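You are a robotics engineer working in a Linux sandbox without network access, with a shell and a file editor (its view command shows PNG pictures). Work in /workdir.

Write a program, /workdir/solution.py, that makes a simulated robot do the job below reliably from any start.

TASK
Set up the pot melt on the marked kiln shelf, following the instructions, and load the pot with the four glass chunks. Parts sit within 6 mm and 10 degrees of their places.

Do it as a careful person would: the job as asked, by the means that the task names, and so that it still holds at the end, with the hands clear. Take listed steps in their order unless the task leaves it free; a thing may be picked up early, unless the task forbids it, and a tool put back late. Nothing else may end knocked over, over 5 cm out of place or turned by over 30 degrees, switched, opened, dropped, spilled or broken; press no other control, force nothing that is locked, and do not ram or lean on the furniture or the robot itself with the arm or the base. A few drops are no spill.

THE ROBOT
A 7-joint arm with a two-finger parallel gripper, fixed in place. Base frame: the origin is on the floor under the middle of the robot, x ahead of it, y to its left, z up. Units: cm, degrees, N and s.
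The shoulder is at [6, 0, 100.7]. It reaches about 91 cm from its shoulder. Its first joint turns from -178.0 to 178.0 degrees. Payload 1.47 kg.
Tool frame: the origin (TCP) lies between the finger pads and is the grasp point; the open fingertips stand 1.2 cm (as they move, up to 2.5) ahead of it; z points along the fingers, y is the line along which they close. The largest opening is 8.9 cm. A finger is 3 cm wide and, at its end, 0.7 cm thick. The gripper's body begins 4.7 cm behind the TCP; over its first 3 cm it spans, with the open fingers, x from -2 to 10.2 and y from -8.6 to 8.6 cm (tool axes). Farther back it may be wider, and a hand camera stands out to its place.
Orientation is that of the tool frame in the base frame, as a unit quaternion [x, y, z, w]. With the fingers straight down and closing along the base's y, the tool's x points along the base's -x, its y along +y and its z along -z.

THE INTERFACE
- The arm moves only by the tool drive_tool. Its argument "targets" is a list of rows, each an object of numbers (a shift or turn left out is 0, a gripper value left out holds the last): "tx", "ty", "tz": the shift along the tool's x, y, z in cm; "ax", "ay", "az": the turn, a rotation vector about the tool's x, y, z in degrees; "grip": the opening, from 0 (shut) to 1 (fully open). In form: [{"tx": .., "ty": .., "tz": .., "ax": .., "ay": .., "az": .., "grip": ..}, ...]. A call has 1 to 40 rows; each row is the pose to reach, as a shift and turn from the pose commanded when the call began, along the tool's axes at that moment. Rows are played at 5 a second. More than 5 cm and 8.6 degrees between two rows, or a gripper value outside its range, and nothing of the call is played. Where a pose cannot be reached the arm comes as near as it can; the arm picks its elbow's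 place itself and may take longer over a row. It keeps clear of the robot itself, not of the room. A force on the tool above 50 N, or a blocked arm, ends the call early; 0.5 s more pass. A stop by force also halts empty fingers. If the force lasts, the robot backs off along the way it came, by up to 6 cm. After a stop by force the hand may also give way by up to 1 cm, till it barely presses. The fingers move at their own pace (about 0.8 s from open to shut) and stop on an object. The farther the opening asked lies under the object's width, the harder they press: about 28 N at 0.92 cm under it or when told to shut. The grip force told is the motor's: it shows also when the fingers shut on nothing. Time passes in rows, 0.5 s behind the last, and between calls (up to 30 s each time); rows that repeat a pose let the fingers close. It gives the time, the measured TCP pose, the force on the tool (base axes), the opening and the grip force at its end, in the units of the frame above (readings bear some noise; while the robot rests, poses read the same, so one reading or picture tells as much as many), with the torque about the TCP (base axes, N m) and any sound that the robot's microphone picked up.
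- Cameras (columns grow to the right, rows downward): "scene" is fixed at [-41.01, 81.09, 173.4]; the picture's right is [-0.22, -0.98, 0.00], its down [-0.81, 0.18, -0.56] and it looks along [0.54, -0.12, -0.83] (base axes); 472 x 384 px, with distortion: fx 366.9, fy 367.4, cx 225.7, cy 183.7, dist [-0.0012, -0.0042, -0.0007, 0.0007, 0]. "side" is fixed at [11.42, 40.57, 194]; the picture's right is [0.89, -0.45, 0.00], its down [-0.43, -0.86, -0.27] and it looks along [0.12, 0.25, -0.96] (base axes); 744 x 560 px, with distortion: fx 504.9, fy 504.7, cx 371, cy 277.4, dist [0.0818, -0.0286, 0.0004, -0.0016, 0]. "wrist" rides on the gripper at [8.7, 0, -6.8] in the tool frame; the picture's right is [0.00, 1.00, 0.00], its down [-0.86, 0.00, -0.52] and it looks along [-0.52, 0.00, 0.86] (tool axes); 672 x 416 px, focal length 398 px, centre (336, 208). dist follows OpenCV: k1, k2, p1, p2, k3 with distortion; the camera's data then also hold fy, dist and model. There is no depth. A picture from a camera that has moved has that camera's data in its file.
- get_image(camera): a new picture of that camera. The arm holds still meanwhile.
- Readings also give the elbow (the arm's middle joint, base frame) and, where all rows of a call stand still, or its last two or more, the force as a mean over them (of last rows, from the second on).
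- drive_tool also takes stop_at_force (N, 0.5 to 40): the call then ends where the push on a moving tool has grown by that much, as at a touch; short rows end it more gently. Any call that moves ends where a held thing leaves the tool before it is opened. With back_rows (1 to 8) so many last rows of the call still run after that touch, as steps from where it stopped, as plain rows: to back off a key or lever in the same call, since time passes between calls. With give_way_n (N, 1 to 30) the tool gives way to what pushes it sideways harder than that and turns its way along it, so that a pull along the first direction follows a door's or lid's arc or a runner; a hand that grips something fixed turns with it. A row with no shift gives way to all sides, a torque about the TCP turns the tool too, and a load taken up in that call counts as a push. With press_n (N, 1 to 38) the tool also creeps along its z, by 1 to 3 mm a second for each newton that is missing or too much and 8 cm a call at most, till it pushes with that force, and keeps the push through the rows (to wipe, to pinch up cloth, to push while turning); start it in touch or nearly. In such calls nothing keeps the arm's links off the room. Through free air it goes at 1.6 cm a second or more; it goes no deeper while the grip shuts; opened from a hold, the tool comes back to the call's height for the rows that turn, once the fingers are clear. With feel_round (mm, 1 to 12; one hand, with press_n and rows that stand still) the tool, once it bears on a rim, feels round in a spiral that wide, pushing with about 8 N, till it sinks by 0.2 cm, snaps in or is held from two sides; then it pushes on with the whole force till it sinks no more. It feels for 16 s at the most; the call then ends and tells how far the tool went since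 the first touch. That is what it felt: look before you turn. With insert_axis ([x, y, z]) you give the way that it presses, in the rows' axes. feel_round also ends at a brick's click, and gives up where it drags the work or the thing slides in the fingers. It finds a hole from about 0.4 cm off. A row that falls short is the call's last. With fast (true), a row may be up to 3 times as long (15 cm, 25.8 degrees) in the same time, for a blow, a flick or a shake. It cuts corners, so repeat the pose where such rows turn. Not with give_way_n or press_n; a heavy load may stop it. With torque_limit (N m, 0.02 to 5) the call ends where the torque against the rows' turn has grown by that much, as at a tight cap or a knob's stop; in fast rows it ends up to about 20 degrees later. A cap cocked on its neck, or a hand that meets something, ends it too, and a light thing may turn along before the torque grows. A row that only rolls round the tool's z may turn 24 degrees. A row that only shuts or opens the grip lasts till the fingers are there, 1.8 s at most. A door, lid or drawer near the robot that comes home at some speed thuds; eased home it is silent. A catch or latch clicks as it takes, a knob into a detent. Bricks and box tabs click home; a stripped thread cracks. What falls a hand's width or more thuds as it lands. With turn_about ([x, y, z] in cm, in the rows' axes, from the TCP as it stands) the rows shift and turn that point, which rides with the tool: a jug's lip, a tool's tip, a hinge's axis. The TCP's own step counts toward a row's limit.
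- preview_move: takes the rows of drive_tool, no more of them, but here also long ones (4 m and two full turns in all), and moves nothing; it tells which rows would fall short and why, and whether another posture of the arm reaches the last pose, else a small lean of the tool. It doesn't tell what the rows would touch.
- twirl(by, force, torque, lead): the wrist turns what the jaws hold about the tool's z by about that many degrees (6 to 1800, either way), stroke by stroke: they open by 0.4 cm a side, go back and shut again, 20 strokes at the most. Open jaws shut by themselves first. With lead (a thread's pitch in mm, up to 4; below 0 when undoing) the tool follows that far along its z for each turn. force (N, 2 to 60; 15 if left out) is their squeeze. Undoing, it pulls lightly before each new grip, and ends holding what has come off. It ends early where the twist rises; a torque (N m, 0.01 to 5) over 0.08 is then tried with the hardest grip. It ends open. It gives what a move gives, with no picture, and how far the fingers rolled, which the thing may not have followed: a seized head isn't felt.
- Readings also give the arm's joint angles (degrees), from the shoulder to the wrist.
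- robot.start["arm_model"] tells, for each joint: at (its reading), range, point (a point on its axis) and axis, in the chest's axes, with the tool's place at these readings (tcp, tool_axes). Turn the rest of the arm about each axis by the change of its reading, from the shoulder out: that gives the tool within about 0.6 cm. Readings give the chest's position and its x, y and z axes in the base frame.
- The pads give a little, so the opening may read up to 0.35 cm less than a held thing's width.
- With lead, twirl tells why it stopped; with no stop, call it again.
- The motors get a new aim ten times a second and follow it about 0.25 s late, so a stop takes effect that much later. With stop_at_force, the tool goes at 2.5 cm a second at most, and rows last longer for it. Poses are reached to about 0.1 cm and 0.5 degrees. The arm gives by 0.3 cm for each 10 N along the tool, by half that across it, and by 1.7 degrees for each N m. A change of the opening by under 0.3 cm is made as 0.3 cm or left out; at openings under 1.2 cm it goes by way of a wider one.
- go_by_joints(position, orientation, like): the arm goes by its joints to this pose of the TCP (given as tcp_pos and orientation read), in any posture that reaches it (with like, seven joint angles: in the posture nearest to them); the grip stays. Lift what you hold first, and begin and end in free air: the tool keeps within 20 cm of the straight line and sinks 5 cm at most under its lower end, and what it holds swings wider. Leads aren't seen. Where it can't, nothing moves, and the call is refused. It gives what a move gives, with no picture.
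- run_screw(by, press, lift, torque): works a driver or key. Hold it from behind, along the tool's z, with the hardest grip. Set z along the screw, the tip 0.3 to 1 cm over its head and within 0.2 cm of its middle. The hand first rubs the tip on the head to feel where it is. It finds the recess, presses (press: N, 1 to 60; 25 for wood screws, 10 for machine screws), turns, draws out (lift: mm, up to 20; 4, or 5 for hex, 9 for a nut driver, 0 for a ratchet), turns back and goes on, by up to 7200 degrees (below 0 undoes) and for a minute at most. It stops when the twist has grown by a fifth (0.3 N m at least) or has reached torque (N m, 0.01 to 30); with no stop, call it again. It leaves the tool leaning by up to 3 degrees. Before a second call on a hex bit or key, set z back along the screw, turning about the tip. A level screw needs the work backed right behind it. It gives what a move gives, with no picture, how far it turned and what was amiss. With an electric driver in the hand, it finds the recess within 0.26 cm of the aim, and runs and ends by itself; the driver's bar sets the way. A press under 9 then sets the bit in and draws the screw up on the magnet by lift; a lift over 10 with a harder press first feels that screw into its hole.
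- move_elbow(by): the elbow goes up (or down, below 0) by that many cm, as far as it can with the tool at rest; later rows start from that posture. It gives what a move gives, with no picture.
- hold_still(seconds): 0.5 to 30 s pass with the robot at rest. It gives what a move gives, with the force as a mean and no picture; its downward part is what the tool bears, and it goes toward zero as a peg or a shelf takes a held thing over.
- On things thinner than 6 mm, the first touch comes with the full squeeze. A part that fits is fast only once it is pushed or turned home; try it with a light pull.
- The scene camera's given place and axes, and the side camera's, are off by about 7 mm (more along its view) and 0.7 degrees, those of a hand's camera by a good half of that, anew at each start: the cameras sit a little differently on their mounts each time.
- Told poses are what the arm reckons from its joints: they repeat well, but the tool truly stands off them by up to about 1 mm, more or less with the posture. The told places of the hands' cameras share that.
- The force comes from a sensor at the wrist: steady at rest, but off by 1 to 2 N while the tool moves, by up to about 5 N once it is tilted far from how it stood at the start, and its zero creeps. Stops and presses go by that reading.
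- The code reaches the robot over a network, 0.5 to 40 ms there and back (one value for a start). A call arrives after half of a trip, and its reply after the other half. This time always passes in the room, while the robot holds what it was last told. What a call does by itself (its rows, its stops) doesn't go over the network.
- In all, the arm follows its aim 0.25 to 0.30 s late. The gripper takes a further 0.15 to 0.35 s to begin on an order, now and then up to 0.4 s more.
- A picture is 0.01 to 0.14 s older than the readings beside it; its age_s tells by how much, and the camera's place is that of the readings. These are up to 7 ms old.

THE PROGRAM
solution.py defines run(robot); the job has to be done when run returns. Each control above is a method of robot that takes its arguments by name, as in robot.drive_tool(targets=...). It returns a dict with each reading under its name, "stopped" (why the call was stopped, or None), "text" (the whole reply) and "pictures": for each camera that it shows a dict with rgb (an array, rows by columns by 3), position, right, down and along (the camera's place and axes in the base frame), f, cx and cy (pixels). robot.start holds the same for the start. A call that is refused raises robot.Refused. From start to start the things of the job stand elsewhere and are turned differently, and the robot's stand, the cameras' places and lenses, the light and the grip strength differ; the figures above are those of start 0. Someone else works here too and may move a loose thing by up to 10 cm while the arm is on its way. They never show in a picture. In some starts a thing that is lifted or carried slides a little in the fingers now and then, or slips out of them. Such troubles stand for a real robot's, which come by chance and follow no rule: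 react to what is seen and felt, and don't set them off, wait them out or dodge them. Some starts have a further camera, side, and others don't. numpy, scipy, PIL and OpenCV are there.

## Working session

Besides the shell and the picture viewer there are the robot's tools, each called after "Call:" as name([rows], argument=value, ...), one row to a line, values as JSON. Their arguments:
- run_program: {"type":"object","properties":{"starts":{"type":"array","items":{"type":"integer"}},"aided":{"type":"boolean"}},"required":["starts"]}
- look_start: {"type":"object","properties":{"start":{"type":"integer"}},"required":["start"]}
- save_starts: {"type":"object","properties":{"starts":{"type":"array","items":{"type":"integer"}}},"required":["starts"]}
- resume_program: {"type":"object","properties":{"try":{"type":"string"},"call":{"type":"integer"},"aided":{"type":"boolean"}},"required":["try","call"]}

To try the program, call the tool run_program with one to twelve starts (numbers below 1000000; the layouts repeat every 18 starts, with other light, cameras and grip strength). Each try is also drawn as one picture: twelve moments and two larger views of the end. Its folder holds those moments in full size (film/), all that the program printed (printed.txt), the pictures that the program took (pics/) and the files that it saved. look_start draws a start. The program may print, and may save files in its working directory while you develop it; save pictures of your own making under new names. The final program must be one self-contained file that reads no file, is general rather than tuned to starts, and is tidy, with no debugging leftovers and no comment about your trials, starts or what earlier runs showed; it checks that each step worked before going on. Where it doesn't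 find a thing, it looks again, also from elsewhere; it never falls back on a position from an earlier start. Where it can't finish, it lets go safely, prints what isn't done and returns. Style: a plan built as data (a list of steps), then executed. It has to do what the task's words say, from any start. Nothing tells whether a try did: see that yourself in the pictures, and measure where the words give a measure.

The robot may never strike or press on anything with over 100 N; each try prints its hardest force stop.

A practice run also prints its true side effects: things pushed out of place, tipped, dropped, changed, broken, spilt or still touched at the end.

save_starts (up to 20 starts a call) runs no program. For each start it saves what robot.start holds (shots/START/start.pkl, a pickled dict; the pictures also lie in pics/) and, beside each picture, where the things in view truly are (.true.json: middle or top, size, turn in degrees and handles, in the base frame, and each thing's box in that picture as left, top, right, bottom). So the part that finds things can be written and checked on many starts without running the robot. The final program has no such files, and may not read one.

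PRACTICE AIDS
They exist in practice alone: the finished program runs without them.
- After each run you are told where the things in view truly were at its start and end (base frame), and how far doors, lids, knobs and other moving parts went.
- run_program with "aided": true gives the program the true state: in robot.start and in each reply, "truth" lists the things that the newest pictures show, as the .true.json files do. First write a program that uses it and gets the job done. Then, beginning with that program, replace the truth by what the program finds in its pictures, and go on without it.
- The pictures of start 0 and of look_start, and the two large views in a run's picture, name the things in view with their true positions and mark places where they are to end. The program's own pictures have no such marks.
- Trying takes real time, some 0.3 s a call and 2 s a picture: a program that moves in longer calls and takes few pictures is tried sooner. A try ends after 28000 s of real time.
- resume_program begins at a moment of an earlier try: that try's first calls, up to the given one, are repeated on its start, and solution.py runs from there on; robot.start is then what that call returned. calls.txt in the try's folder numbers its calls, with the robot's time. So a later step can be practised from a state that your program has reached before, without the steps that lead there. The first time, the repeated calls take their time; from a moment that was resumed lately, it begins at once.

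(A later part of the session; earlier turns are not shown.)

```bash
cd /workdir && cat src/c_arm.py src/d_scene.py
```

```text
# ---------------------------------------------------------------------------------------------
# The arm
# ---------------------------------------------------------------------------------------------

SHOULDER = np.array([6.0, 0.0, 100.7])
FLIP = pose(turn=(180, 0, 0))


class Mishap(Exception):
    """Something went wrong that another attempt may mend."""


class NoWay(Mishap):
    """No grasp was found that does what is asked."""


def pointing_down(direction, lean=0.0):
    """The tool with its camera on this side and its fingers leaning toward that side."""
    return spin(direction) @ FLIP @ pose(turn=(0, lean, 0))


def azimuth(point):
    return bearing(point - SHOULDER)


def swing_of(tool):
    """The rotation vector that takes the tool's axis from straight down to where it points."""
    axis = np.cross(-UP, tool[:3, 2])
    return axis / max(norm(axis), 1e-9) * angle_between(-UP, tool[:3, 2])


def direction_of(tool):
    """The side on which the camera would be if the tool were swung back to straight down."""
    return bearing(tool[..., :3, 0] + tool[..., :3, 2] * tool[..., 2, :1] / (1.0001 - tool[..., 2, 2:3]))


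def roll_of(tool):
    """About the angle of the last joint; 0 where the camera points away from the robot."""
    return wrap(azimuth(tool[..., :3, 3]) - direction_of(tool))


def spare_reach(tool):
    """How far the arm is from being stretched out."""
    axis = tool[..., :3, 2]
    flange = tool[..., :3, 3] - 24.7 * axis - SHOULDER
    along = (flange * axis).sum(-1)
    return 64.85 - np.hypot(along, norm(flange - along[..., None] * axis, axis=-1) - 7.6)


def way(start, goal, shares, start_roll=None):
    """Poses on a straight way, rolling round the side on which the last joint has no stop."""
    if start_roll is None:
        start_roll = roll_of(start)
    turn = wrap(azimuth(goal[:3, 3]) - azimuth(start[:3, 3])) - (roll_of(goal) - start_roll)
    first, last = (np.r_[p[:3, 3], swing_of(p)] for p in (start, goal))
    between = [first + share * (last - first) for share in shares]
    return [pose(b[:3], b[3:]) @ pointing_down(direction_of(start) + share * turn)
            for b, share in zip(between, shares)]


def viewpoint(point, distance, roll=0.0, lean=31.0):
    """A tool pose within reach from which the camera looks at the point."""
    across = heading(azimuth(point) - 90)
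    for outward in range(0, 45, 3):
        tool = pose(turn=outward * across) @ pointing_down(azimuth(point) - roll, lean)
        tool = shifted(tool, point - apply(tool @ CAMERA, distance * UP))
        if spare_reach(tool) > 2.5:
            break
    return tool


class Arm:
    """Moves the tool to poses in the base frame, and takes pictures."""

    def __init__(self, robot):
        self.robot, self.optics = robot, Optics()
        self._read(robot.start)

    def _read(self, reply):
        self.pose = pose(reply["tcp_pos"], Rotation.from_quat(reply["orientation"]).as_rotvec(degrees=True))
        self.opening, self.joints = reply["opening"], reply["joint angles"]
        return reply["stopped"]

    def _rows(self, poses):
        steps = [inv(self.pose) @ p for p in poses]
        return [dict(zip(("tx", "ty", "tz", "ax", "ay", "az"), map(float, np.r_[s[:3, 3], turn_of(s)])))
                for s in steps]

    def _way(self, goal, shares):
        roll = self.joints[6] + wrap(roll_of(self.pose) - self.joints[6])
        return way(self.pose, goal, shares, roll)

    def _extent(self, goal):
        poses = self._way(goal, np.linspace(0, 1, 5))
        return np.sum([gap(a, b) for a, b in zip(poses, poses[1:])], axis=0)

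    def move(self, goal, opening=None, pace=4.0):
        """Goes straight to the goal through free air, starting and ending gently."""
        distance, angle = self._extent(goal)
        count = int(np.ceil(np.pi / 2 * max(distance / pace, angle / 7.5, 1)))
        if count > 38 or angle > 170:
            self.move(self._way(goal, [0.5])[0], opening, pace)
            return self.move(goal, opening, pace)
        shares = (1 - np.cos(np.linspace(0, np.pi, count + 1)[1:])) / 2
        rows = self._rows(self._way(goal, shares) + [goal])
        if opening is not None:
            rows = [dict(row, grip=opening / FULL_OPENING) for row in rows]
        stopped = self._read(self.robot.drive_tool(targets=rows))
        if stopped:
            raise Mishap(f"a move was stopped: {stopped}")

    def reach(self, goal, opening=None, pace=4.0):
        """Moves, and checks that the tool got there."""
        for _ in range(2):
            self.move(goal, opening, pace)
            distance, angle = gap(self.pose, goal)
            if distance < 0.6 and angle < 2:
                return
        raise Mishap("the arm fell short of a pose")

    def settle(self, goal):
        """Takes out what the joints' friction leaves of a move."""
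        for _ in range(4):
            distance, angle = gap(self.pose, goal)
            if distance < 0.05 and angle < 0.2:
                break
            self.move(goal, pace=1.0)

    def feel(self, goal, step, force):
        """Creeps toward the goal; tells whether a touch ended the move."""
        distance, angle = self._extent(goal)
        count = int(np.clip(np.ceil(max(distance / step, angle / 4)), 1, 39))
        rows = self._rows(self._way(goal, np.linspace(0, 1, count + 1)[1:]) + [goal])
        return bool(self._read(self.robot.drive_tool(targets=rows, stop_at_force=force)))

    def lower(self, goal):
        """Goes to a pose near things, and stops if it touches one."""
        if self.feel(goal, 0.5, 6):
            raise Mishap("the way down was not free")

    def rise(self, z, pace=3.0):
        if self.pose[2, 3] < z - 0.1:
            self.move(shifted(self.pose, (z - self.pose[2, 3]) * UP), pace=pace)

    def grip(self, opening):
        self._read(self.robot.drive_tool(targets=[{"grip": opening / FULL_OPENING}] * 4))

    def can_pass(self, poses):
        """Asks the robot whether it can go through these poses, one after the other."""
        stations, start = [], self.pose
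        for goal in poses:
            stations += way(start, goal, (0.25, 0.5, 0.75, 1)) if gap(start, goal)[1] > 30 else [goal]
            start = goal
        return "would fall short" not in self.robot.preview_move(targets=self._rows(stations))

    def raise_elbow(self):
        """Brings an elbow that has swung out to the side back up; the tool must be in free air."""
        if abs(self.joints[2]) > 40:
            like = [azimuth(self.pose[:3, 3]), 0, 0, 120, 0, 40, roll_of(self.pose)]
            self._read(self.robot.go_by_joints(
                position=self.pose[:3, 3].tolist(), like=[float(a) for a in like],
                orientation=Rotation.from_matrix(self.pose[:3, :3]).as_quat().tolist()))

    def look(self):
        picture = self.robot.get_image(camera="wrist")["pictures"]["wrist"]
        return View(picture, self.opening, self.optics)


# ---------------------------------------------------------------------------------------------
# What is known of the bench
# ---------------------------------------------------------------------------------------------

CONVINCING = 0.48


class Scene:
    """The shelf and the parts, kept up to date by looking."""

    def __init__(self, arm):
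        self.arm, self.shelf, self.parts = arm, None, []
        self.known = None  # points at which the bench has been seen to bear a part

    @property
    def level(self):
        return self.shelf[2, 3]

    def bodies(self, *without):
        return [(SHELF, self.shelf)] + [part.body for part in self.parts if part not in without]

    def of_kind(self, kind):
        return [part for part in self.parts if part.kind is kind]

    def misses(self, kind):
        return len(self.of_kind(kind)) < kind.count

    def skyline(self, *without):
        """The height of the tallest loose thing."""
        return max([self.level + SHELF_TOP] + [part.heights.max() for part in self.parts
                                               if part not in without and part.kind is not KILN_SOCKET])

    def over_shelf(self, points):
        return (np.abs(apply(inv(self.shelf), points)[..., :2]) < 9.5).all(-1)

    def floor_under(self, points, kind):
        """The height at which such a part would come to rest there: on the bench, the shelf or in the pot."""
        floor = self.level + SHELF_TOP * self.over_shelf(points)
        for pot in self.of_kind(KINDS["pot"]) if kind.shape is CHUNK else ():
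            floor = np.where(norm((points - pot.middle)[..., :2], axis=-1) < 3.6, pot.pose[2, 3] + POT_FLOOR, floor)
        return floor

    def looks_of(self, kind, point):
        """How such a part looks there; the shelf and the pot tinge a white one."""
        return TINGED.get(kind, kind) if self.over_shelf(point) else kind

    def look_at(self, point, distance=36.0, roll=0.0, lean=31.0, opening=FULL_OPENING):
        goal = viewpoint(point, distance, roll, lean)
        goal[2, 3] = max(goal[2, 3], self.skyline() + 5)
        self.arm.rise(min(goal[2, 3], self.level + 22))
        self.arm.move(goal, opening)
        if abs(self.arm.opening - opening) > 0.3:
            self.arm.grip(opening)
        return self.arm.look()

    def spot(self, sideways, outward):
        """A point of the bench, so far round the robot and so far out from the shelf's middle."""
        radius = norm((self.shelf[:3, 3] - SHOULDER)[:2])
        direction = heading(azimuth(self.shelf[:3, 3]) + np.degrees(sideways / (radius + 8)))
        return SHOULDER * (1, 1, 0) + (radius + outward) * direction + self.level * UP

    # The shelf

    def find_shelf(self):
        """Looks for the shelf, first where the fixed camera is aimed, then to both sides of that."""
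        arm, fixed = self.arm, self.arm.robot.start["pictures"]["scene"]
        heights, eye, ray = np.arange(56, 82, 2.5), np.array(fixed["position"]), np.array(fixed["along"])
        first = azimuth(eye + ray * (heights.mean() - eye[2]) / ray[2])
        arm.rise(SHOULDER[2] + 1)
        for lean, offset in product((44, 30), (0, -22, 22, -44)):
            arm.move(shifted(pointing_down(first + offset, lean), SHOULDER + 44 * heading(first + offset) + 2 * UP))
            arm.raise_elbow()
            shelf = find_shelf(arm.look(), heights)
            if shelf is not None:
                return self.adopt_shelf(shelf)
        raise Mishap("the marked shelf was not found")

    def adopt_shelf(self, shelf):
        """Takes this pose, turned so that its y points away from the robot."""
        outward = (shelf[:3, 3] - SHOULDER)[:2]
        self.shelf = shelf if outward @ shelf[:2, 1] > 0 else shelf @ spin(180)

    def calibrate(self):
        """Looks at the shelf from several sides, which tells its pose and how the camera sits."""
        views = [self.look_at(self.shelf[:3, 3], 40)]
        again = find_shelf(views[0], self.level + np.array([-2.5, 0, 2.5]))
        if again is not None:
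            self.adopt_shelf(again)
        for distance, roll, lean, opening in ((28, 0, 25, 4.5), (28, -105, 5, 2.7), (28, 105, 5, 4.5)):
            views.append(self.look_at(apply(self.shelf, SHELF_TOP * UP), distance, roll, lean, opening))
        self.shelf = calibrate(views, self.shelf, self.arm.optics)
        if min(view.agreement(MARKS, self.shelf, sigma=2.0)[0][0] for view in views) < 0.5:
            raise Mishap("the views of the shelf don't agree")
        learn_bench_colour(views, self.shelf, self.arm.optics)
        return views[:1]

    def shelf_score(self, views, frame):
        """How well the views bear out the shelf there; 1 if they show too little of it."""
        seen = np.array([(scores[0] * asked, asked) for view, shape in product(views, (SHELF, MARKS))
                         for scores, asked in [view.agreement(shape, frame, self.bodies()[1:], sigma=1.5)]]).sum(0)
        return seen[0] / seen[1] if seen[1] > 40 else 1.0

    def shift_shelf(self, frame):
        """Takes this pose of the shelf; what is placed on it has gone along."""
        for part in self.parts:
            if part.step:
                part.pose = frame @ inv(self.shelf) @ part.pose
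        self.shelf = frame

    def shelf_stays(self, views):
        """Whether the views show the shelf about where it is thought to be; corrects its pose."""
        frame = fit(views, SHELF, self.shelf, (0.3, 0.3, 0.002, 0.01, 0.01, 1), self.bodies()[1:])
        distance, angle = gap(frame, self.shelf)
        before, after = (self.shelf_score(views, f) for f in (self.shelf, frame))
        if (distance > 0.2 or angle > 1) and after > max(before, 0.6):
            self.shift_shelf(frame)
        return max(before, after) > 0.55

    def find_shelf_again(self):
        print("The shelf is not where it was; looking for it.")
        views = [self.look_at(self.shelf[:3, 3], 46), self.look_at(self.shelf[:3, 3], 46, 60, 15)]
        shifts, guesses = box(*[np.arange(-13, 13.1, 0.5)] * 2, (0,)), []
        for frame in (self.shelf @ spin(angle) for angle in range(-45, 45, 3)):
            scores = sum(view.agreement(SHELF, frame, shifts=shifts, sigma=3.0)[0] for view in views)
            guesses.append((scores.max(), shifted(frame, shifts[np.argmax(scores)])))
        frame = fit(views, SHELF, max(guesses, key=lambda guess: guess[0])[1], slack=0.6)
        self.shift_shelf(max((frame @ spin(a) for a in (0, 90, -90)), key=lambda f: self.shelf_score(views, f)))
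        self.shift_shelf(fit(views, MARKS, self.shelf, bodies=self.bodies()[1:], slack=0.2))
        if not self.shelf_stays(views):
            raise Mishap("the shelf was not found again")

    # The parts

    def guesses(self, view, kind, rests, centre, radius):
        """Poses in which this view may show such a part."""
        bodies, shape = self.bodies(), kind.shape
        floors = [self.level] if rests is STANDS else [self.level, self.level + SHELF_TOP] + [
            pot.pose[2, 3] + POT_FLOOR for pot in self.of_kind(KINDS["pot"]) if shape is CHUNK]
        for rest, floor in product(rests[shape], floors):
            looks = kind if floor == self.level else TINGED.get(kind, kind)
            height = apply(shape.resting(pose(turn=rest)), shape.middle)[2]
            middles = likely_middles(view, looks, floor + height, centre, radius)
            if rests is not LEANS_ON or floor > self.level:
                middles = middles[self.floor_under(middles, kind) == floor]
            yield from sweep(view, looks, middles, turns_of(kind, rest), bodies,
                             3 * kind.count + 2 if rests is STANDS else 2)

    def candidates(self, views, kind, rests, centre, radius):
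        """Parts of this kind that the views may show, the likeliest first."""
        found, bodies = [], self.bodies()
        for view in views[-1:] if rests is LEANS_ON else views:
            for frame in self.guesses(view, kind, rests, centre, radius):
                frame = fit([view], kind.shape, frame, bodies=bodies)
                frame = locate(views, kind, frame, bodies, LOOSE if rests is LEANS_ON else STANDING)
                if not any(clashes((kind.shape, frame), body) for body in bodies):
                    found.append(Part(kind, frame, *rate(views, self.looks_of(kind, frame[:3, 3]), frame, bodies)))
        return sorted((part for part in found if part.score > CONVINCING), key=lambda part: -part.score)

    def add_missing(self, views, kind, rests, centre=None, radius=np.inf):
        """Adds what the views show of this kind; what only one of them shows gets a second look."""
        if not self.misses(kind):
            return
        for part in self.candidates(views, kind, rests, centre, radius)[:4 * kind.count + 4]:
            bodies = self.bodies()
            if not self.misses(kind) or any(clashes(part.body, body) for body in bodies):
                continue
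            if part.sightings < 2:
                views.append(self.look_at(part.middle, 44, 20, 42))
                part.pose = locate(views, kind, part.pose, bodies)
                part.score, part.sightings = rate(views, self.looks_of(kind, part.middle), part.pose, bodies)
            if part.score > CONVINCING and part.sightings >= 2:
                self.parts.append(part)

    def survey(self, views=(), rests=STANDS):
        """Looks over the bench until all parts are found."""
        views = list(views)
        rounds = ([(24, 2, 31), (18, 14, 44), (0, 14, 44), (-24, 12, 44), (-24, 0, 31)],
                  [(-34, 4, 35), (-14, -8, 24), (14, -8, 24), (36, 4, 35)],
                  [(38, -8, 24), (30, 14, 44), (0, -12, 20), (-32, -8, 24), (-12, 14, 44)])
        for number, stations in enumerate(rounds):
            views += [self.look_at(self.spot(sideways, outward), 46, 0, lean) for sideways, outward, lean in stations]
            for kind in KINDS.values():
                self.add_missing(views, kind, rests)
            if self.known is None and number == 0:
                self.add_missing(views, KILN_SOCKET, STANDS)
            if not any(map(self.misses, KINDS.values())):
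                break
        if self.known is None:
            self.known = np.vstack([apply(frame, shape.corners)[:, :2]
                                    for shape, frame in self.bodies() if shape is not SOCKET])

    def confirm(self, part, views, least=CONVINCING - 0.1):
        """Whether the views show the part about where it is thought to be, or None; corrects its pose."""
        others = self.bodies(part)
        frame = locate(views, part.kind, part.pose, others)
        score, sightings = rate(views, self.looks_of(part.kind, part.middle), frame, others)
        if sightings and score > least:
            part.pose, part.score = frame, score
            return True
        return False if sightings else None

    def study(self, part, views):
        """Finds from close views just how a part lies that has fallen or has been turned over."""
        kind, shape, others = part.kind, part.kind.shape, self.bodies(part)
        looks, about = self.looks_of(kind, part.middle), pose(shape.middle)
        turns = [spin(a) @ flip for a in (0, 90) for flip in (np.eye(4), FLIP)] if shape is POST else [np.eye(4)]
        spread = (1, 1, 1, 0.01, 0.01, 10) if shape is CHUNK else LOOSE
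        frames = [locate(views, kind, part.pose @ about @ turn @ inv(about), others, spread) for turn in turns]
        part.pose = max(frames, key=lambda frame: rate(views, looks, frame, others)[0])
        axes = np.vstack([part.pose[:3, :3].T, -part.pose[:3, :3].T])
        upmost, floor = axes[np.argmax(axes[:, 2])], self.floor_under(part.middle, kind)
        if angle_between(upmost, UP) < (2 if shape is BAR else 5) and abs(part.heights.min() - floor) < 0.5:
            level = pose(turn=np.degrees(np.cross(upmost, UP))) @ part.pose
            part.pose = locate(views, kind, shape.resting(level, part.middle * (1, 1, 0) + floor * UP), others)
        part.score = rate(views, looks, part.pose, others)[0]

    def close_views(self, point):
        return [self.look_at(point, 30, roll, 14) for roll in (-75, 0, 75)]

    def find_again(self, part, views=()):
        """Searches for a part that is no longer where it was: around that place, then everywhere."""
        kind, views, count = part.kind, list(views), len(self.parts)
        centre = part.middle * (1, 1, 0) + self.level * UP
        self.parts.remove(part)
        for roll, lean, rests, radius in ((0, 28, LIES, 14), (-60, 14, LIES, 26), (60, 14, LEANS_ON, 16)):
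            if len(self.parts) < count:
                views.append(self.look_at(centre, 42, roll, lean))
                self.add_missing(views, kind, rests, centre, radius)
        if len(self.parts) < count:
            self.survey(rests=LIES)
        for found in self.parts[count - 1:]:
            self.study(found, self.close_views(found.middle))

    def refresh(self, point):
        """Looks at this place from above, and finds again the parts that have been moved away from it."""
        view = self.look_at(point * (1, 1, 0) + self.level * UP, 40)
        for part in [part for part in self.parts if part.kind is not KILN_SOCKET and part.step is None]:
            if view.framed(view.project(apply(part.pose, part.kind.shape.corners))).all():
                if self.confirm(part, [view]) is False:
                    print(f"A {part.kind.name} is not seen where it was; looking for it.")
                    self.find_again(part, [view])
```

```bash
cd /workdir && cat src/e_grasp.py src/f_handle.py
```

```text
# ---------------------------------------------------------------------------------------------
# Choosing how to take a part
# ---------------------------------------------------------------------------------------------

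LEANS = (0, 8, 16, 24, 32, -8)
STEEP_LEANS = (-16, -23, -30, 44, 54)
HAND_TIPS = np.vstack([apply(CAMERA, box((-1.4, 1.4), (-1.4, 1.4), (0,))), box((0,), (-7, 7), (-5,)),
                       box((-6,), (0,), (-8,)), box((-7, 7), (0,), (-25,)), box((0,), (-7, 7), (-25,))])


@dataclass
class Grasp:
    part: Part
    held: np.ndarray  # the part's pose in the tool frame
    opening: float    # of the jaws on their way down to it
    cost: float
    target: np.ndarray = None  # the pose that the part is to get
    origin: np.ndarray = None  # the pose from which it was taken

    @property
    def tool(self):
        return self.part.pose @ inv(self.held)


@dataclass
class Targets:
    """Poses in which a part may be let go, with what speaks against each."""
    poses: np.ndarray
    costs: np.ndarray
    seated: bool = True     # whether the part is set down by touch
    steepest: float = 40.0  # the most that the tool may lean there

    @classmethod
    def of(cls, pairs, **more):
        return cls(*map(np.array, zip(*pairs)), **more)

    def like(self, frame):
        """Those that lie about as this pose does."""
        steps = inv(frame) @ self.poses
        turns = Rotation.from_matrix(steps[:, :3, :3]).magnitude()
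        near = (norm(steps[:, :3, 3], axis=1) < 5) & (np.degrees(turns) < (7 if self.seated else 22))
        return replace(self, poses=self.poses[near], costs=self.costs[near])


def pinch(part, point, across, lean, depth, higher=0.0):
    """The part's pose in a tool that shuts on this point, with its tips so far past it or just off the floor."""
    width, down = part.kind.width, across * across[2] - UP
    tool = pose(point)
    tool[:3, :3] = np.c_[np.cross(across, down), across, down] / (norm(down), 1, norm(down))
    tool = tool @ pose(turn=(0, lean, 0)) @ pose((0, 0, depth - higher - fingertip(width)))
    spare = apply(tool, fingers(width).corners)[:, 2].min() - (part.heights.min() + 0.25 + higher)
    return inv(tool @ pose((0, 0, min(0.0, spare) / -tool[2, 2]))) @ part.pose


def wall_grasps(part):
    """The ways to take the ring or the pot by its wall."""
    radius, height, depth, flare = (5.1, 1.1, 0.75, 0) if part.kind.shape is RING else (4.48, 4.1, 1.42, 0.167)
    for around, side, lean in product(range(0, 360, 15), SIDES, LEANS):
        point = apply(part.pose, radius * heading(around) + height * UP)
        across = side * part.pose[:3, :3] @ (heading(around) - flare * UP) / np.hypot(1, flare)
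        yield Grasp(part, pinch(part, point, across, lean, depth), 3.0, 0.06 * abs(lean) + (lean < 0))


def block_grasps(part):
    """The ways to take a post, a bar or a chunk between two of its faces."""
    shape, axes = part.kind.shape, part.pose[:3, :3].T
    standing = shape is POST and abs(axes[2, 2]) > 0.8
    point = part.middle + (np.sign(axes[2, 2]) * axes[2] if standing else 0)
    faces, depth, offsets = {POST: (axes[:2], 1.0, (0,) if standing else (0, 1, -1)),
                             BAR: (axes[1:], 0.6, (0, 1.5, -1.5, 3, -3)),
                             CHUNK: (axes[:2], 1.0, (0, 0.5, -0.5, 0.9, -0.9))}[shape]
    leans = LEANS + (STEEP_LEANS if tilt_of(part.pose) > 25 else ())
    for across, side, offset, lean in product([a for a in faces if abs(a[2]) < 0.72], SIDES, offsets, leans):
        along = axes[0] if shape is BAR else np.cross(UP, across) if standing or shape is CHUNK else axes[2]
        cost = (0.03 * abs(lean) + 0.5 * (lean < 0)) * (1 if shape is POST else 2) + 0.4 * abs(offset)
        for play, higher, worry in ((2.0, 0, 0.0), (1.1, 0, 1.0), (0.8, 0.2, 2.5), (0.8, 0.38, 4.0)):
            held = pinch(part, point + offset * along, side * across, lean, depth, higher)
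            yield Grasp(part, held, part.kind.width + play, cost + worry)


def alike(kind, frame):
    """The poses in which the part looks as it does in this one."""
    return [frame @ spin(a) for a in np.arange(0, 360, kind.period or 15)]


def release_opening(kind):
    return kind.width + {CHUNK: 0.45, POST: 0.9, BAR: 1.2}.get(kind.shape, 1.8)


class Room:
    """Tells how good a pose of the hand is, with the things of the scene about."""

    def __init__(self, scene, *without):
        self.level, self.bodies = scene.level, scene.bodies(*without)
        self.bodies = [(CHUNK_BULK if shape is CHUNK else shape, frame) for shape, frame in self.bodies]
        clouds = [apply(frame, shape.cloud) for shape, frame in self.bodies]
        self.bounds = np.array([(cloud.min(0), cloud.max(0)) for cloud in clouds])
        points = np.vstack([cloud - drop * UP for cloud in clouds for drop in (0, 1.2, 3)])
        points = points[points[:, 2] > self.level + 0.3]
        self.points = points[np.unique(np.round(points / 0.3), axis=0, return_index=True)[1]]
        self.border = ConvexHull(np.vstack([scene.known, SHOULDER[:2]])).equations
        self._clearances = {}

    def _distance(self, points, above):
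        """The least distance from the points to the things that reach above that height."""
        least = 9.0
        for (shape, frame), (low, high) in zip(self.bodies, self.bounds):
            near = points[((points > low - 1) & (points < high + 1)).all(1)]
            if high[2] > above and len(near):
                least = min(least, shape.distance(apply(inv(frame), near)).min())
        return least

    def clearance(self, tool, opening):
        """The least gap between the hand and the things, here and straight above."""
        skin = apply(tool, fingers(opening).cloud)
        above = skin[:, 2].min() - 0.22
        seen = apply(inv(tool), self.points[self.points[:, 2] > above])
        seen = seen[(np.abs(seen - (2, 0, -13)) < (12, 12, 19)).all(1)]
        return min(hand(opening).distance(seen).min(initial=9.0), self._distance(skin, above))

    def fits(self, frame):
        """Whether a chunk can fall from this pose past the things around it."""
        return self._distance(apply(frame, CHUNK_BULK.cloud), frame[2, 3]) > 0.1

    def strain(self, tools):
        """What speaks against these poses, for the arm and for what may stand outside the known part."""
        spare = np.minimum(spare_reach(tools), spare_reach(shifted(tools, 9 * UP)))
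        roll = np.abs(roll_of(tools))
        tips = np.swapaxes(tools[..., :3, :3] @ HAND_TIPS.T + tools[..., :3, 3:], -1, -2)
        overhang = (tips[..., :2] @ self.border[:, :2].T + self.border[:, 2]).max((-1, -2))
        cost = (0.5 * np.maximum(0, 3.5 - spare) ** 2 + (np.maximum(0, roll - 95) / 25) ** 2 + roll / 300
                + 0.1 * np.maximum(0, overhang - 2) + 0.6 * np.maximum(0, overhang - 12))
        return np.where((spare < 0.3) | (roll > 160) | (tips[..., 2].min(-1) < self.level + 1.5), np.inf, cost)

    def cost(self, tool, opening, least=0.15):
        key = (opening, *np.round(tool[:3].ravel(), 2))
        if key not in self._clearances:
            self._clearances[key] = self.clearance(tool, opening)
        clearance = self._clearances[key]
        return np.inf if clearance < least else 5 * max(0, 1.0 - clearance) ** 2 + 0.15 * max(0, 3 - clearance)

    def best_target(self, kind, held, targets, limit=np.inf):
        """The cheapest of the targets for the held part, if it costs less than the limit, and its cost."""
        tools, best = targets.poses @ inv(held), None
        leans = np.degrees(np.arccos(np.clip(-tools[:, 2, 2], -1, 1)))
        bounds = np.where(leans > targets.steepest, np.inf, self.strain(tools) + targets.costs
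                          + 0.1 * np.maximum(0, leans - 33))
        for i in np.argsort(bounds):
            if bounds[i] >= limit:
                break
            cost = bounds[i] + self.cost(tools[i], release_opening(kind), 0.15 if targets.seated else 0.35)
            if cost < limit and (targets.seated or self.fits(targets.poses[i])):
                best, limit = targets.poses[i], cost
        return best, limit


def plan_grasps(scene, part, targets, count=6):
    """The best ways to take the part and bring it to one of the targets, the very best first."""
    room, good = Room(scene, part), []
    grasps = list(block_grasps(part) if part.kind.period else wall_grasps(part))
    bounds = room.strain(np.array([grasp.tool for grasp in grasps])) + [grasp.cost for grasp in grasps]
    for i in np.argsort(bounds):
        grasp, limit = grasps[i], good[count - 1].cost if len(good) >= count else np.inf
        if bounds[i] + targets.costs.min() >= limit:
            break
        grasp.cost = bounds[i] + room.cost(grasp.tool, grasp.opening)
        if grasp.cost < limit:
            grasp.target, cost = room.best_target(part.kind, grasp.held, targets, limit - grasp.cost)
            grasp.cost += cost
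            if grasp.target is not None:
                good = sorted(good + [grasp], key=lambda g: g.cost)
    return good[:count]


# ---------------------------------------------------------------------------------------------
# Taking parts and putting them down
# ---------------------------------------------------------------------------------------------

class Handler:
    def __init__(self, scene):
        self.scene, self.arm = scene, scene.arm
        self.grasp = None  # set while the jaws are shut on a part

    def travel(self, goal, opening=None):
        """Goes up, across over everything, and down to the goal."""
        arm, scene = self.arm, self.scene
        load = [self.grasp.part] if self.grasp else []
        points = np.vstack([hand(max(arm.opening, opening or 0)).corners]
                           + [apply(self.grasp.held, part.kind.shape.cloud) for part in load])
        sockets, skyline = scene.of_kind(KILN_SOCKET), scene.skyline(*load)
        for z in np.arange(scene.level + 5, scene.level + 30):
            ends = [shifted(p, max(0, z - p[2, 3]) * UP) for p in (arm.pose, goal)]
            swept = np.vstack([apply(p, points) for p in way(*ends, np.linspace(0, 1, 20))])
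            if swept[:, 2].min() > skyline + 1.5 and all(
                    SOCKET.distance(apply(inv(s.pose), swept)).min() > 2 for s in sockets):
                break
        arm.rise(ends[0][2, 3])
        arm.reach(ends[1], opening)
        if ends[1][2, 3] > goal[2, 3] + 0.1:
            arm.lower(goal)

    def choose(self, parts, targets):
        """Looks at the parts, and gives the best way to take one of them that the arm can follow."""
        def options(count):
            found = [grasp for part in parts for grasp in plan_grasps(self.scene, part, targets, count)]
            if not found:
                raise NoWay(f"there is no way to take a {parts[0].kind.name} and put it down")
            return sorted(found, key=lambda grasp: grasp.cost)

        self.scene.refresh((options(1)[0].part if len(parts) > 1 else parts[0]).middle)
        if any(part not in self.scene.parts for part in parts):
            raise Mishap(f"a {parts[0].kind.name} had been moved")
        self.arm.raise_elbow()
        for grasp in options(5):
            stations = [shifted(p, up * UP) for p in (grasp.tool, grasp.target @ inv(grasp.held)) for up in (9, 0, 9)]
            if self.arm.can_pass(stations):
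                return grasp
        raise NoWay(f"the {parts[0].kind.name} is out of reach")

    def aim_at(self, grasp):
        """Measures the part again from here; it must be about where the grasp was planned for."""
        part, before, view = grasp.part, grasp.part.pose, self.arm.look()
        if self.scene.confirm(part, [view]) is False:
            self.scene.find_again(part, [view])
            raise Mishap(f"the {part.kind.name} was not where it had been")
        distance, angle = gap(before, part.pose)
        if distance > 0.8 or angle > 10:
            raise Mishap(f"the {part.kind.name} had shifted")

    def take(self, grasp):
        arm, part = self.arm, grasp.part
        above = part.heights.max() + 4.0 - apply(grasp.tool, fingers(grasp.opening).corners)[:, 2].min()
        self.travel(shifted(grasp.tool, above * UP), grasp.opening)
        self.aim_at(grasp)
        arm.lower(shifted(grasp.tool, (above - 1.5) * UP))
        arm.lower(grasp.tool)
        self.aim_at(grasp)
        if gap(arm.pose, grasp.tool)[0] > 0.12 or gap(arm.pose, grasp.tool)[1] > 1.0:
            arm.feel(grasp.tool, 0.2, 6)
        arm.grip(0)
        if abs(arm.opening - part.kind.width) > min(0.5, 0.6 * part.kind.width):
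            arm.grip(grasp.opening)
            raise Mishap(f"the jaws did not shut on the {part.kind.name}")
        grasp.held[2, 3] -= apply(inv(grasp.tool), arm.pose[:3, 3])[2]
        grasp.origin, part.step, self.grasp = part.pose, None, grasp
        arm.move(shifted(arm.pose, 3 * UP), pace=1.0)
        self.measure_held()

    def holding(self):
        return self.arm.opening > 0.5 * self.grasp.part.kind.width

    def measure_held(self):
        """Finds how the part now sits in the fingers, and gives the picture."""
        grasp, part = self.grasp, self.grasp.part
        if not self.holding():
            raise Mishap(f"the {part.kind.name} slipped out")
        view = self.arm.look()
        looks = TINGED.get(part.kind, part.kind)
        part.pose, part.score = in_fingers(view, looks, view.tool @ grasp.held, self.scene.bodies(part))
        if part.score < (0.1 if part.kind.shape is CHUNK else 0.25):
            raise Mishap(f"it can't be seen how the {part.kind.name} sits in the fingers")
        grasp.held = inv(view.tool) @ part.pose
        return view

    def put(self, targets_now):
        """Brings the held part to its target. targets_now(view) gives the targets as that view has them."""
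        arm, grasp, part = self.arm, self.grasp, self.grasp.part

        def goal(above=0.0):
            return shifted(grasp.target @ inv(grasp.held), above * UP)

        self.travel(goal(4.0))
        targets = targets_now(self.measure_held()).like(grasp.target)
        grasp.target = Room(self.scene, part).best_target(part.kind, grasp.held, targets)[0]
        if grasp.target is None:
            raise Mishap(f"there is no room to put the {part.kind.name} down")
        if targets.seated:
            clear = 1.3 if part.kind.shape in (BAR, POT) else 0.8
            arm.lower(goal(clear))
            self.measure_held()
            arm.settle(goal(clear))
            arm.feel(shifted(arm.pose, -(clear + 0.7) * UP), 0.15, 3)
        else:
            arm.lower(goal(3.5))
            arm.feel(goal(), 0.3, 4)
        if not self.holding():
            raise Mishap(f"the {part.kind.name} slipped out")
        if targets.seated and arm.pose[2, 3] > goal(0.5)[2, 3]:
            raise Mishap(f"the {part.kind.name} met something above its place")
        self.release()

    def release(self):
        grasp, self.grasp = self.grasp, None
        grasp.part.pose = self.arm.pose @ grasp.held
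        self.arm.grip(release_opening(grasp.part.kind))
        self.arm.move(shifted(self.arm.pose, 7 * UP), pace=1.5)

    def set_back(self):
        """Puts the held part down where it was taken from."""
        arm, grasp = self.arm, self.grasp
        goal = grasp.origin @ inv(grasp.held)
        if norm((goal - arm.pose)[:2, 3]) > 1:
            self.travel(shifted(goal, 3 * UP))
        arm.feel(shifted(goal, -2 * UP), 0.2, 3)
        self.release()
        grasp.part.pose = grasp.origin

    def parking(self, part):
        """Free places of the bench to stand the part on, or to lay a post on that can't be stood up at once."""
        scene, shape = self.scene, part.kind.shape
        around = np.arange(-45, 46, 1.5)
        spots = scene.shelf[:3, 3] + box(around, around, (0,))
        border = ConvexHull(scene.known).equations
        inside = -(spots[:, :2] @ border[:, :2].T + border[:, 2]).max(1)
        free = KDTree(Room(scene, part).points[:, :2]).query(spots[:, :2])[0] - shape.radius
        costs = (0.4 * np.maximum(0, 7 - free) + 0.4 * np.maximum(0, 5 - inside)
                 + 0.1 * np.abs(norm((spots - SHOULDER)[:, :2], axis=1) - 54))
        costs[(free < 1) | (inside < 2.5) | scene.over_shelf(spots)] = np.inf
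        turns = [(pose(), 0.0)]
        if shape is POST:
            tips = [(pose(), 0.0)] + [(pose(turn=12 * s * axis), 1.5) for s in SIDES for axis in np.eye(3)[:2]]
            sides = [(pose(turn=90 * s * axis), 9.0) for s in SIDES for axis in np.eye(3)[:2]]
            turns = [(tip @ rest, a + b) for (tip, a), (rest, b) in product(tips, turns + sides)]
        pairs = []
        for _ in range(3):
            spot, cost = spots[np.argmin(costs)], costs.min()
            costs[norm(spots - spot, axis=1) < 7] = np.inf
            for (turn, extra), angle in product(turns, range(0, 360, 15)):
                frame = shape.resting(spin(angle) @ turn, spot)
                pairs.append((frame, cost + extra + 2 * abs(frame[:3, 2] @ heading(azimuth(spot)))))
        return Targets.of(pairs, steepest=58.0)

    def park(self, part):
        """Sets the part down on a free place of the bench, upright if that can be done."""
        targets = self.parking(part)
        self.take(self.choose([part], targets))
        self.put(lambda view: targets)
        self.scene.find_again(part)
```

```bash
cd /workdir && cat src/g_job.py dev/hooks.py; ls runs | tail -30; ls dev
```

```text
# ---------------------------------------------------------------------------------------------
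# The job
# ---------------------------------------------------------------------------------------------

@dataclass(frozen=True)
class Step:
    """One part to put in its place, which is given in the shelf's frame."""
    words: str
    kind: str
    place: tuple


BAR_LEVEL = SHELF_TOP + NOTCH_FLOOR
POT_LEVEL = BAR_LEVEL + BAR_SIDE - POT_FOOT
CHUNK_LEVEL = POT_LEVEL + POT_FLOOR
SLOT = 1.25

PLAN = [
    Step("the ring on the circle", "ring", (0, 0, SHELF_TOP)),
    Step("a post on the far left square", "post", (-POST_X, POST_Y, SHELF_TOP)),
    Step("a post on the far right square", "post", (POST_X, POST_Y, SHELF_TOP)),
    Step("a post on the near left square", "post", (-POST_X, -POST_Y, SHELF_TOP)),
    Step("a post on the near right square", "post", (POST_X, -POST_Y, SHELF_TOP)),
    Step("a bar in the far notches", "bar", (0, POST_Y, BAR_LEVEL)),
    Step("a bar in the near notches", "bar", (0, -POST_Y, BAR_LEVEL)),
    Step("the pot on the bars", "pot", (0, 0, POT_LEVEL)),
    Step("the yellow chunk in the pot", "yellow chunk", (-SLOT, -SLOT, CHUNK_LEVEL)),
    Step("the green chunk in the pot", "green chunk", (SLOT, -SLOT, CHUNK_LEVEL)),
    Step("the white chunk in the pot", "white chunk", (-SLOT, SLOT, CHUNK_LEVEL)),
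    Step("the blue chunk in the pot", "blue chunk", (SLOT, SLOT, CHUNK_LEVEL)),
]

LIES_OVER = {"ring": ("pot", "bar"), "post": ("pot", "bar"), "bar": ("pot",)}
ATTEMPTS = 8


def nearest_alike(kind, frame, to):
    if not kind.period:
        return shifted(spin(bearing(to[:3, 0])), frame[:3, 3])
    return min(alike(kind, frame), key=lambda f: gap(f, to)[1])


class Job:
    def __init__(self, robot):
        self.arm = Arm(robot)
        self.scene = Scene(self.arm)
        self.handler = Handler(self.scene)

    # Where things belong

    def undone(self):
        return [step for step in PLAN if all(part.step != step for part in self.scene.parts)]

    def placed(self, *names):
        return [part for name in names for part in self.scene.of_kind(KINDS[name]) if part.step]

    def supports(self, step):
        """The parts that this step's part will rest on."""
        if step.kind == "bar":
            return [post for post in self.placed("post") if post.step.place[1] == step.place[1]]
        return self.placed("bar") if step.kind == "pot" else self.placed("pot") if "chunk" in step.kind else []

    def place_of(self, step):
        """The step's place, moved to suit the parts that it rests on."""
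        frame = self.scene.shelf @ pose(step.place)
        if step.kind == "bar":
            left, right = sorted((apply(inv(frame), post.middle) for post in self.supports(step)), key=tuple)
            return frame @ pose((0, (left[1] + right[1]) / 2, 0), (0, 0, bearing(right - left)))
        if step.kind == "pot":
            across = np.mean([apply(inv(frame), bar.middle)[1] for bar in self.supports(step)])
            return frame @ pose((0, across, 0))
        if "chunk" in step.kind:
            return shifted(frame, (self.supports(step)[0].pose - self.scene.shelf)[:3, 3] * (1, 1, 0))
        return frame

    def targets(self, step):
        """The poses in which the step's part may be let go."""
        kind, place = KINDS[step.kind], self.place_of(step)
        if kind.shape is not CHUNK:
            return Targets.of([(frame, 0.0) for frame in alike(kind, place)])
        x, y = np.sign(step.place[:2])
        tilts = ((0, 0, 0), (10 * y, 0, 0), (0, -10 * x, 0))
        spots = [(0, height) for height in np.arange(0.8, 4.5, 0.4)] + [(0.25, 2.4), (0.6, 2.4), (0.25, 2.8), (1.0, 2.8)]
        return Targets.of([(frame, 3 * height + 10 * inward + 0.05 * norm(tilt))
                           for (inward, height), tilt in product(spots, tilts)
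                           for frame in alike(kind, place @ pose((-x * inward, -y * inward, 0), tilt)
                                              @ pose(height * UP))],
                          seated=False)

    def fault(self, part, step, slack):
        """What is wrong with how the part sits in this step's place, or None."""
        if part.kind.shape is CHUNK:
            spots = [apply(inv(pot.pose), part.middle) for pot in self.scene.of_kind(KINDS["pot"])]
            inside = any(norm(spot[:2]) < 3.8 and POT_FLOOR < spot[2] < POT.size[2] for spot in spots)
            return None if inside else "is not in the pot"
        distance, angle = gap(part.pose, nearest_alike(part.kind, self.scene.shelf @ pose(step.place), part.pose))
        return f"sits {distance:.1f} cm and {angle:.0f} degrees off" if distance > slack or angle > 14 * slack else None

    # One step

    def put_in_place(self, parts, step):
        handler, scene = self.handler, self.scene

        def targets_now(view):
            if not scene.shelf_stays([view]):
                raise Mishap("the shelf is not seen where it was")
            if any(scene.confirm(support, [view]) is False for support in self.supports(step)):
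                raise Mishap(f"what the {step.kind} is to rest on is not seen in its place")
            return self.targets(step)

        grasp = handler.choose(parts, self.targets(step))
        handler.take(grasp)
        handler.put(targets_now)
        self.check(grasp.part, step)

    def check(self, part, step):
        """Measures the part in its place."""
        scene, kind = self.scene, part.kind
        part.pose = nearest_alike(kind, self.place_of(step), part.pose)
        if kind.shape is CHUNK:
            view = scene.look_at(part.middle, 26, 0, 31)
            looks = scene.looks_of(kind, part.middle)
            middles = likely_middles(view, looks, part.middle[2], self.supports(step)[0].middle, 3)
            part.pose = (sweep(view, looks, middles, turns_of(kind), scene.bodies(part), 1) + [part.pose])[0]
        else:
            self.arm.grip(6.5)
            view = self.arm.look()
        if not scene.confirm(part, [view], 0.25 if kind.shape is CHUNK else CONVINCING - 0.1):
            scene.find_again(part, [view])
            raise Mishap(f"the {kind.name} was not seen in its place")
        fault = self.fault(part, step, 0.35)
        if fault:
            raise Mishap(f"the {kind.name} {fault}")
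        part.step = step

    def advance(self, step):
        """Does the next thing that this step needs."""
        scene, kind = self.scene, KINDS[step.kind]
        if scene.misses(kind):
            scene.survey(rests=LIES)
        loose = [part for part in scene.of_kind(kind) if part.step is None]
        if not loose:
            raise Mishap(f"no {kind.name} is to be found")
        for part in loose:
            if not self.fault(part, step, 0.35):
                part.step = step
                return
        covers = self.placed(*LIES_OVER.get(step.kind, ()))
        fallen = [part for part in loose if tilt_of(part.pose) > 35 and kind.shape is POST]
        strays = [part for part in loose if scene.over_shelf(part.middle)]
        if covers or fallen:
            return self.handler.park((covers + fallen)[0])
        try:
            self.put_in_place(strays or loose, step)
        except NoWay as reason:
            print(f"Putting {step.words}: {reason}; setting it on a free place first.")
            self.handler.park((strays or loose)[0])

    # The whole

    def inspect(self):
        """Looks the set-up over, and takes back the steps whose parts are no longer in their places."""
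        scene = self.scene
        top = apply(scene.shelf, BAR_LEVEL * UP)
        views = [scene.look_at(top, 34, roll, lean) for roll, lean in ((0, 31), (70, 10), (0, 8))]
        if not scene.shelf_stays(views):
            scene.find_shelf_again()
            raise Mishap("the shelf had been moved")
        for part in [part for part in scene.parts if part.step]:
            if scene.confirm(part, views, 0.2) is False:
                print(f"A {part.kind.name} is no longer seen in its place.")
                scene.find_again(part, views)
            elif self.fault(part, part.step, 0.5):
                print(f"A {part.kind.name} now {self.fault(part, part.step, 0.5)}.")
                part.step = None

    def recover(self):
        """Leaves the hand empty and clear after a mishap, and finds out how things stand."""
        arm, scene, handler = self.arm, self.scene, self.handler
        near_shelf = norm((arm.pose - scene.shelf)[:2, 3]) < 22
        if handler.grasp:
            arm.grip(0)
            if handler.holding():
                handler.set_back()
        lost, handler.grasp = handler.grasp, None
        if lost:
            lost.part.pose = shifted(lost.origin, (arm.pose @ lost.held - lost.origin)[:3, 3] * (1, 1, 0))
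            scene.find_again(lost.part)
        if near_shelf:
            self.inspect()

    def get_ready(self):
        self.scene.find_shelf()
        self.scene.survey(self.scene.calibrate())

    def carry_out(self):
        """Works through the plan; after the last step and after each mishap, what is done is checked."""
        attempts, troubled, inspected = Counter(), False, False
        while troubled or self.undone() or not inspected:
            ready = self.scene.known is not None
            step = self.undone()[0] if ready and self.undone() else None
            attempts[step] += 1
            if attempts[step] > ATTEMPTS:
                return
            try:
                if troubled and ready:
                    self.recover()
                troubled = False
                if not ready:
                    self.get_ready()
                elif self.undone():
                    inspected = False
                    self.advance(self.undone()[0])
                else:
                    self.inspect()
                    inspected = True
            except (Mishap, self.arm.robot.Refused) as mishap:
                print(f"{f'Putting {step.words}' if step else 'Looking'}: {mishap}.")
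                troubled = True

    def withdraw(self):
        """Lets go of what may still be held, on whatever lies below, and takes the hand clear."""
        arm = self.arm
        if self.handler.grasp:
            if self.handler.holding():
                arm.feel(shifted(arm.pose, (self.scene.level - arm.pose[2, 3]) * UP), 0.5, 4)
            self.handler.release()
        if self.scene.shelf is not None:
            arm.rise(self.scene.level + 26)


def run(robot):
    job = Job(robot)
    job.carry_out()
    try:
        job.withdraw()
    except (Mishap, robot.Refused) as mishap:
        print(f"Taking the hand clear: {mishap}.")
    undone = [step.words for step in job.undone()]
    print("Not done: " + "; ".join(undone) + "." if undone else "The pot melt is set up and loaded.")


# ---- development hooks ----
import pickle as _pk, time as _tm
_LOG, _T = [], {'truth': [], 'now': 0, 'n': 0}
def _p(*a):
    line = '[%.0f] ' % _T['now'] + ' '.join(str(x) for x in a)
    open('trace.txt', 'a').write(line + '\n')
def _f(m): return '(%.2f %.2f %.2f y%.1f t%.1f)' % (*m[:3, 3], bearing(m[:3, 0]), angle_between(m[:3, 2], UP))
def _err(part):
    key = part.kind.name.split()[0]
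    T = [t for t in _T['truth'] if key in t['name'].split() and ('chunk' in t['name']) == ('chunk' in part.kind.name) and 'centre' in t]
    if not T: return '?'
    t = min(T, key=lambda t: norm(part.middle - t['centre']))
    return 'err %s a%.0f tilt%s' % (np.round(part.middle - t['centre'], 2), wrap(bearing(part.pose[:3, 0]) - t['yaw'], part.kind.period or 1e-3), t.get('tilt'))
_read0 = Arm._read
def _read(self, reply):
    _T['now'] = reply['time_s']; r = _read0(self, reply); _T['n'] += 1
    if r and 'left the tool' in r: _p('   SLIP at', np.round(self.pose[:3, 3], 1))
    elif r: _p('   stopped:', r[:90] if 'as much as was asked' not in r else 'touch', reply['ft_force'])
    if 'sound' in reply['text'] or 'thud' in reply['text']: _p('   SOUND', {k: v for k, v in reply.items() if 'sound' in k or 'heard' in k})
    return r
Arm._read = _read
def _look(self):
    r = self.robot.get_image(camera="wrist"); pic = r["pictures"]["wrist"]; _T['truth'] = r.get('truth', [])
    v = View(pic, self.opening, self.optics); v.no = len(_LOG)
    sc = _T['job'].scene
    _LOG.append(dict(pic={k: x for k, x in pic.items() if k != 'rgb'}, png=cv2.imencode('.png', np.asarray(pic['rgb']))[1], opening=self.opening, truth=_T['truth'], t=_T['now'], mount=self.optics.mount, colour=self.optics.bench_colour,
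                     shelf=sc.shelf, parts=[(p.kind.name, p.pose.copy(), p.step and p.step.words) for p in sc.parts], joints=self.joints, held=_T['job'].handler.grasp and (_T['job'].handler.grasp.part.kind.name, _T['job'].handler.grasp.held.copy())))
    return v
Arm.look = _look
def _wrap(cls, name, after):
    f0 = getattr(cls, name)
    def f(self, *a, **k):
        try: r = f0(self, *a, **k)
        except Mishap as e:
            _p('  !!', name, e); raise
        after(self, r, *a); return r
    setattr(cls, name, f)
_init0 = Job.__init__
def _init(self, robot): _T['job'] = self; _init0(self, robot)
Job.__init__ = _init
_wrap(Scene, 'calibrate', lambda s, r: _p('shelf', _f(s.shelf), np.round(s.arm.optics.mount[:3, 3], 2), np.round(turn_of(s.arm.optics.mount), 2), 'pics', len(_LOG)))
_wrap(Scene, 'survey', lambda s, r, *a: _p('survey pics', len(_LOG), ' '.join('%s %.2f/%d' % (p.kind.name[:4], p.score, p.sightings) for p in s.parts)))
_wrap(Scene, 'find_again', lambda s, r, p, *v: _p('  FIND_AGAIN', p.kind.name, _f(p.pose), '->', _f(s.parts[-1].pose), s.parts[-1].kind.name, 'sc %.2f' % s.parts[-1].score, _err(s.parts[-1]), 'pic', len(_LOG) - 1))
_wrap(Handler, 'choose', lambda s, g, *a: _p(g.part.kind.name, 'cost %.1f open %.1f tilt %.0f/%.0f roll %.0f/%.0f spare %.1f/%.1f' % (g.cost, g.opening, angle_between(g.tool[:3, 2], -UP), 180 - tilt_of(g.target @ inv(g.held)), roll_of(g.tool), roll_of(g.target @ inv(g.held)), spare_reach(g.tool), spare_reach(g.target @ inv(g.held)))))
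_wrap(Handler, 'aim_at', lambda s, r, g: _p('  aim pic', len(_LOG) - 1, _f(g.part.pose), _err(g.part), 'q', np.round(s.arm.joints).astype(int)))
_wrap(Handler, 'measure_held', lambda s, r: _p('  held pic', len(_LOG) - 1, 'sc %.2f' % s.grasp.part.score, np.round(s.grasp.held[:3, 3], 2), _f(s.grasp.part.pose), _err(s.grasp.part), 'open', s.arm.opening))
_rel0 = Handler.release
def _rel(self):
    g = self.grasp; _p('  release', np.round((self.arm.pose @ g.held - g.target)[:3, 3], 2), 'a %.1f' % gap(self.arm.pose @ g.held, g.target)[1], 'z %.2f' % ((self.arm.pose @ g.held)[2, 3] - self.scene.level), 'q', np.round(self.arm.joints).astype(int)); _rel0(self)
Handler.release = _rel
_wrap(Job, 'check', lambda s, r, p, st: _p('  check pic', len(_LOG) - 1, _f(inv(s.scene.shelf) @ p.pose), _err(p), 'sc %.2f' % p.score))
_wrap(Job, 'inspect', lambda s, r: _p('INSPECT pic', len(_LOG) - 1, ' '.join('%s %.2f' % (p.kind.name[:4], p.score) for p in s.scene.parts if p.step)))
_ss0 = Scene.shelf_score
def _ss(self, views, frame):
    r = _ss0(self, views, frame)
    if r < 0.7: _p('  LOW shelf score %.2f' % r)
    return r
Scene.shelf_score = _ss
_wrap(Scene, 'shift_shelf', lambda s, r, f: _p('  SHIFT shelf', _f(f)))
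_print0 = print
def print(*a): _p('PRINT', *a); _print0(*a)
def _verdict(robot):
    T = {}
    for cam in ('scene', 'wrist'):
        for t in robot.get_image(camera=cam).get('truth', []):
            if 'centre' in t: T[(t['name'], tuple(t['centre']))] = t
    T = list(T.values()); sh = [t for t in T if 'shelf' in t['name']]
    if not sh: return
    S = inv(pose(sh[0]['centre'], (0, 0, sh[0]['yaw']))); out = []
    for t in T:
        n = t['name']; c = apply(S, t['centre']); a = np.abs(c[:2]); y = abs(wrap(t['yaw'] - sh[0]['yaw'], 180))
        if 'chunk' in n: out.append('%s(%.1f %.1f %.1f a%.0f t%d)' % (n[:2], c[0], c[1], c[2] - 7.7, wrap(y, 90), t['tilt']))
        for k, p, z, rnd in (('ring', (0, 0), 1.8, 1), ('post', (7.2, 2.9), 3.2, 0), ('bar', (0, 2.9), 5.5, 0), ('pot', (0, 0), 8.3, 1)):
            if k in n.split(): out.append('%s %.2f%s' % (k, norm(np.r_[a - p, c[2] - z]), '' if rnd or y < 1.5 else '/%.0f' % y))
    _p('VERDICT', *out)

_run0 = run
def run(robot):
    t0 = _tm.process_time()
    try: _run0(robot); _verdict(robot)
    finally:
        _pk.dump(_LOG, open('log.pkl', 'wb')); print('time', _T['now'], 'calls', _T['n'], 'pics', len(_LOG), 'cpu %.0f' % (_tm.process_time() - t0))
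005_start2
005_start3
005_start4
005_start5
006_start4
007_start1
008_start1
008_start2
008_start3
008_start4
009_start0
009_start1
009_start4
009_start5
009_start6
009_start7
010_start7
010_start8
011_start7
012_start7
013_start7
014_start7
014_start8
014_start9
015_start10
015_start11
015_start12
015_start13
015_start14
015_start15
base.py
build.sh
colors.py
core0.py
crop.py
dbg1.py
dbg2.py
dims.py
ed.py
exp_pot.py
exp_shelf.py
fing.py
fing2.py
fit_marks.py
fit_marks2.py
hooks.py
lib.py
mounts.pkl
mounts2.pkl
mounts3.pkl
sheet.py
show.py
t_col.py
t_find.py
t_plan.py
t_pot.py
t_shelf.py
tr.sh
```

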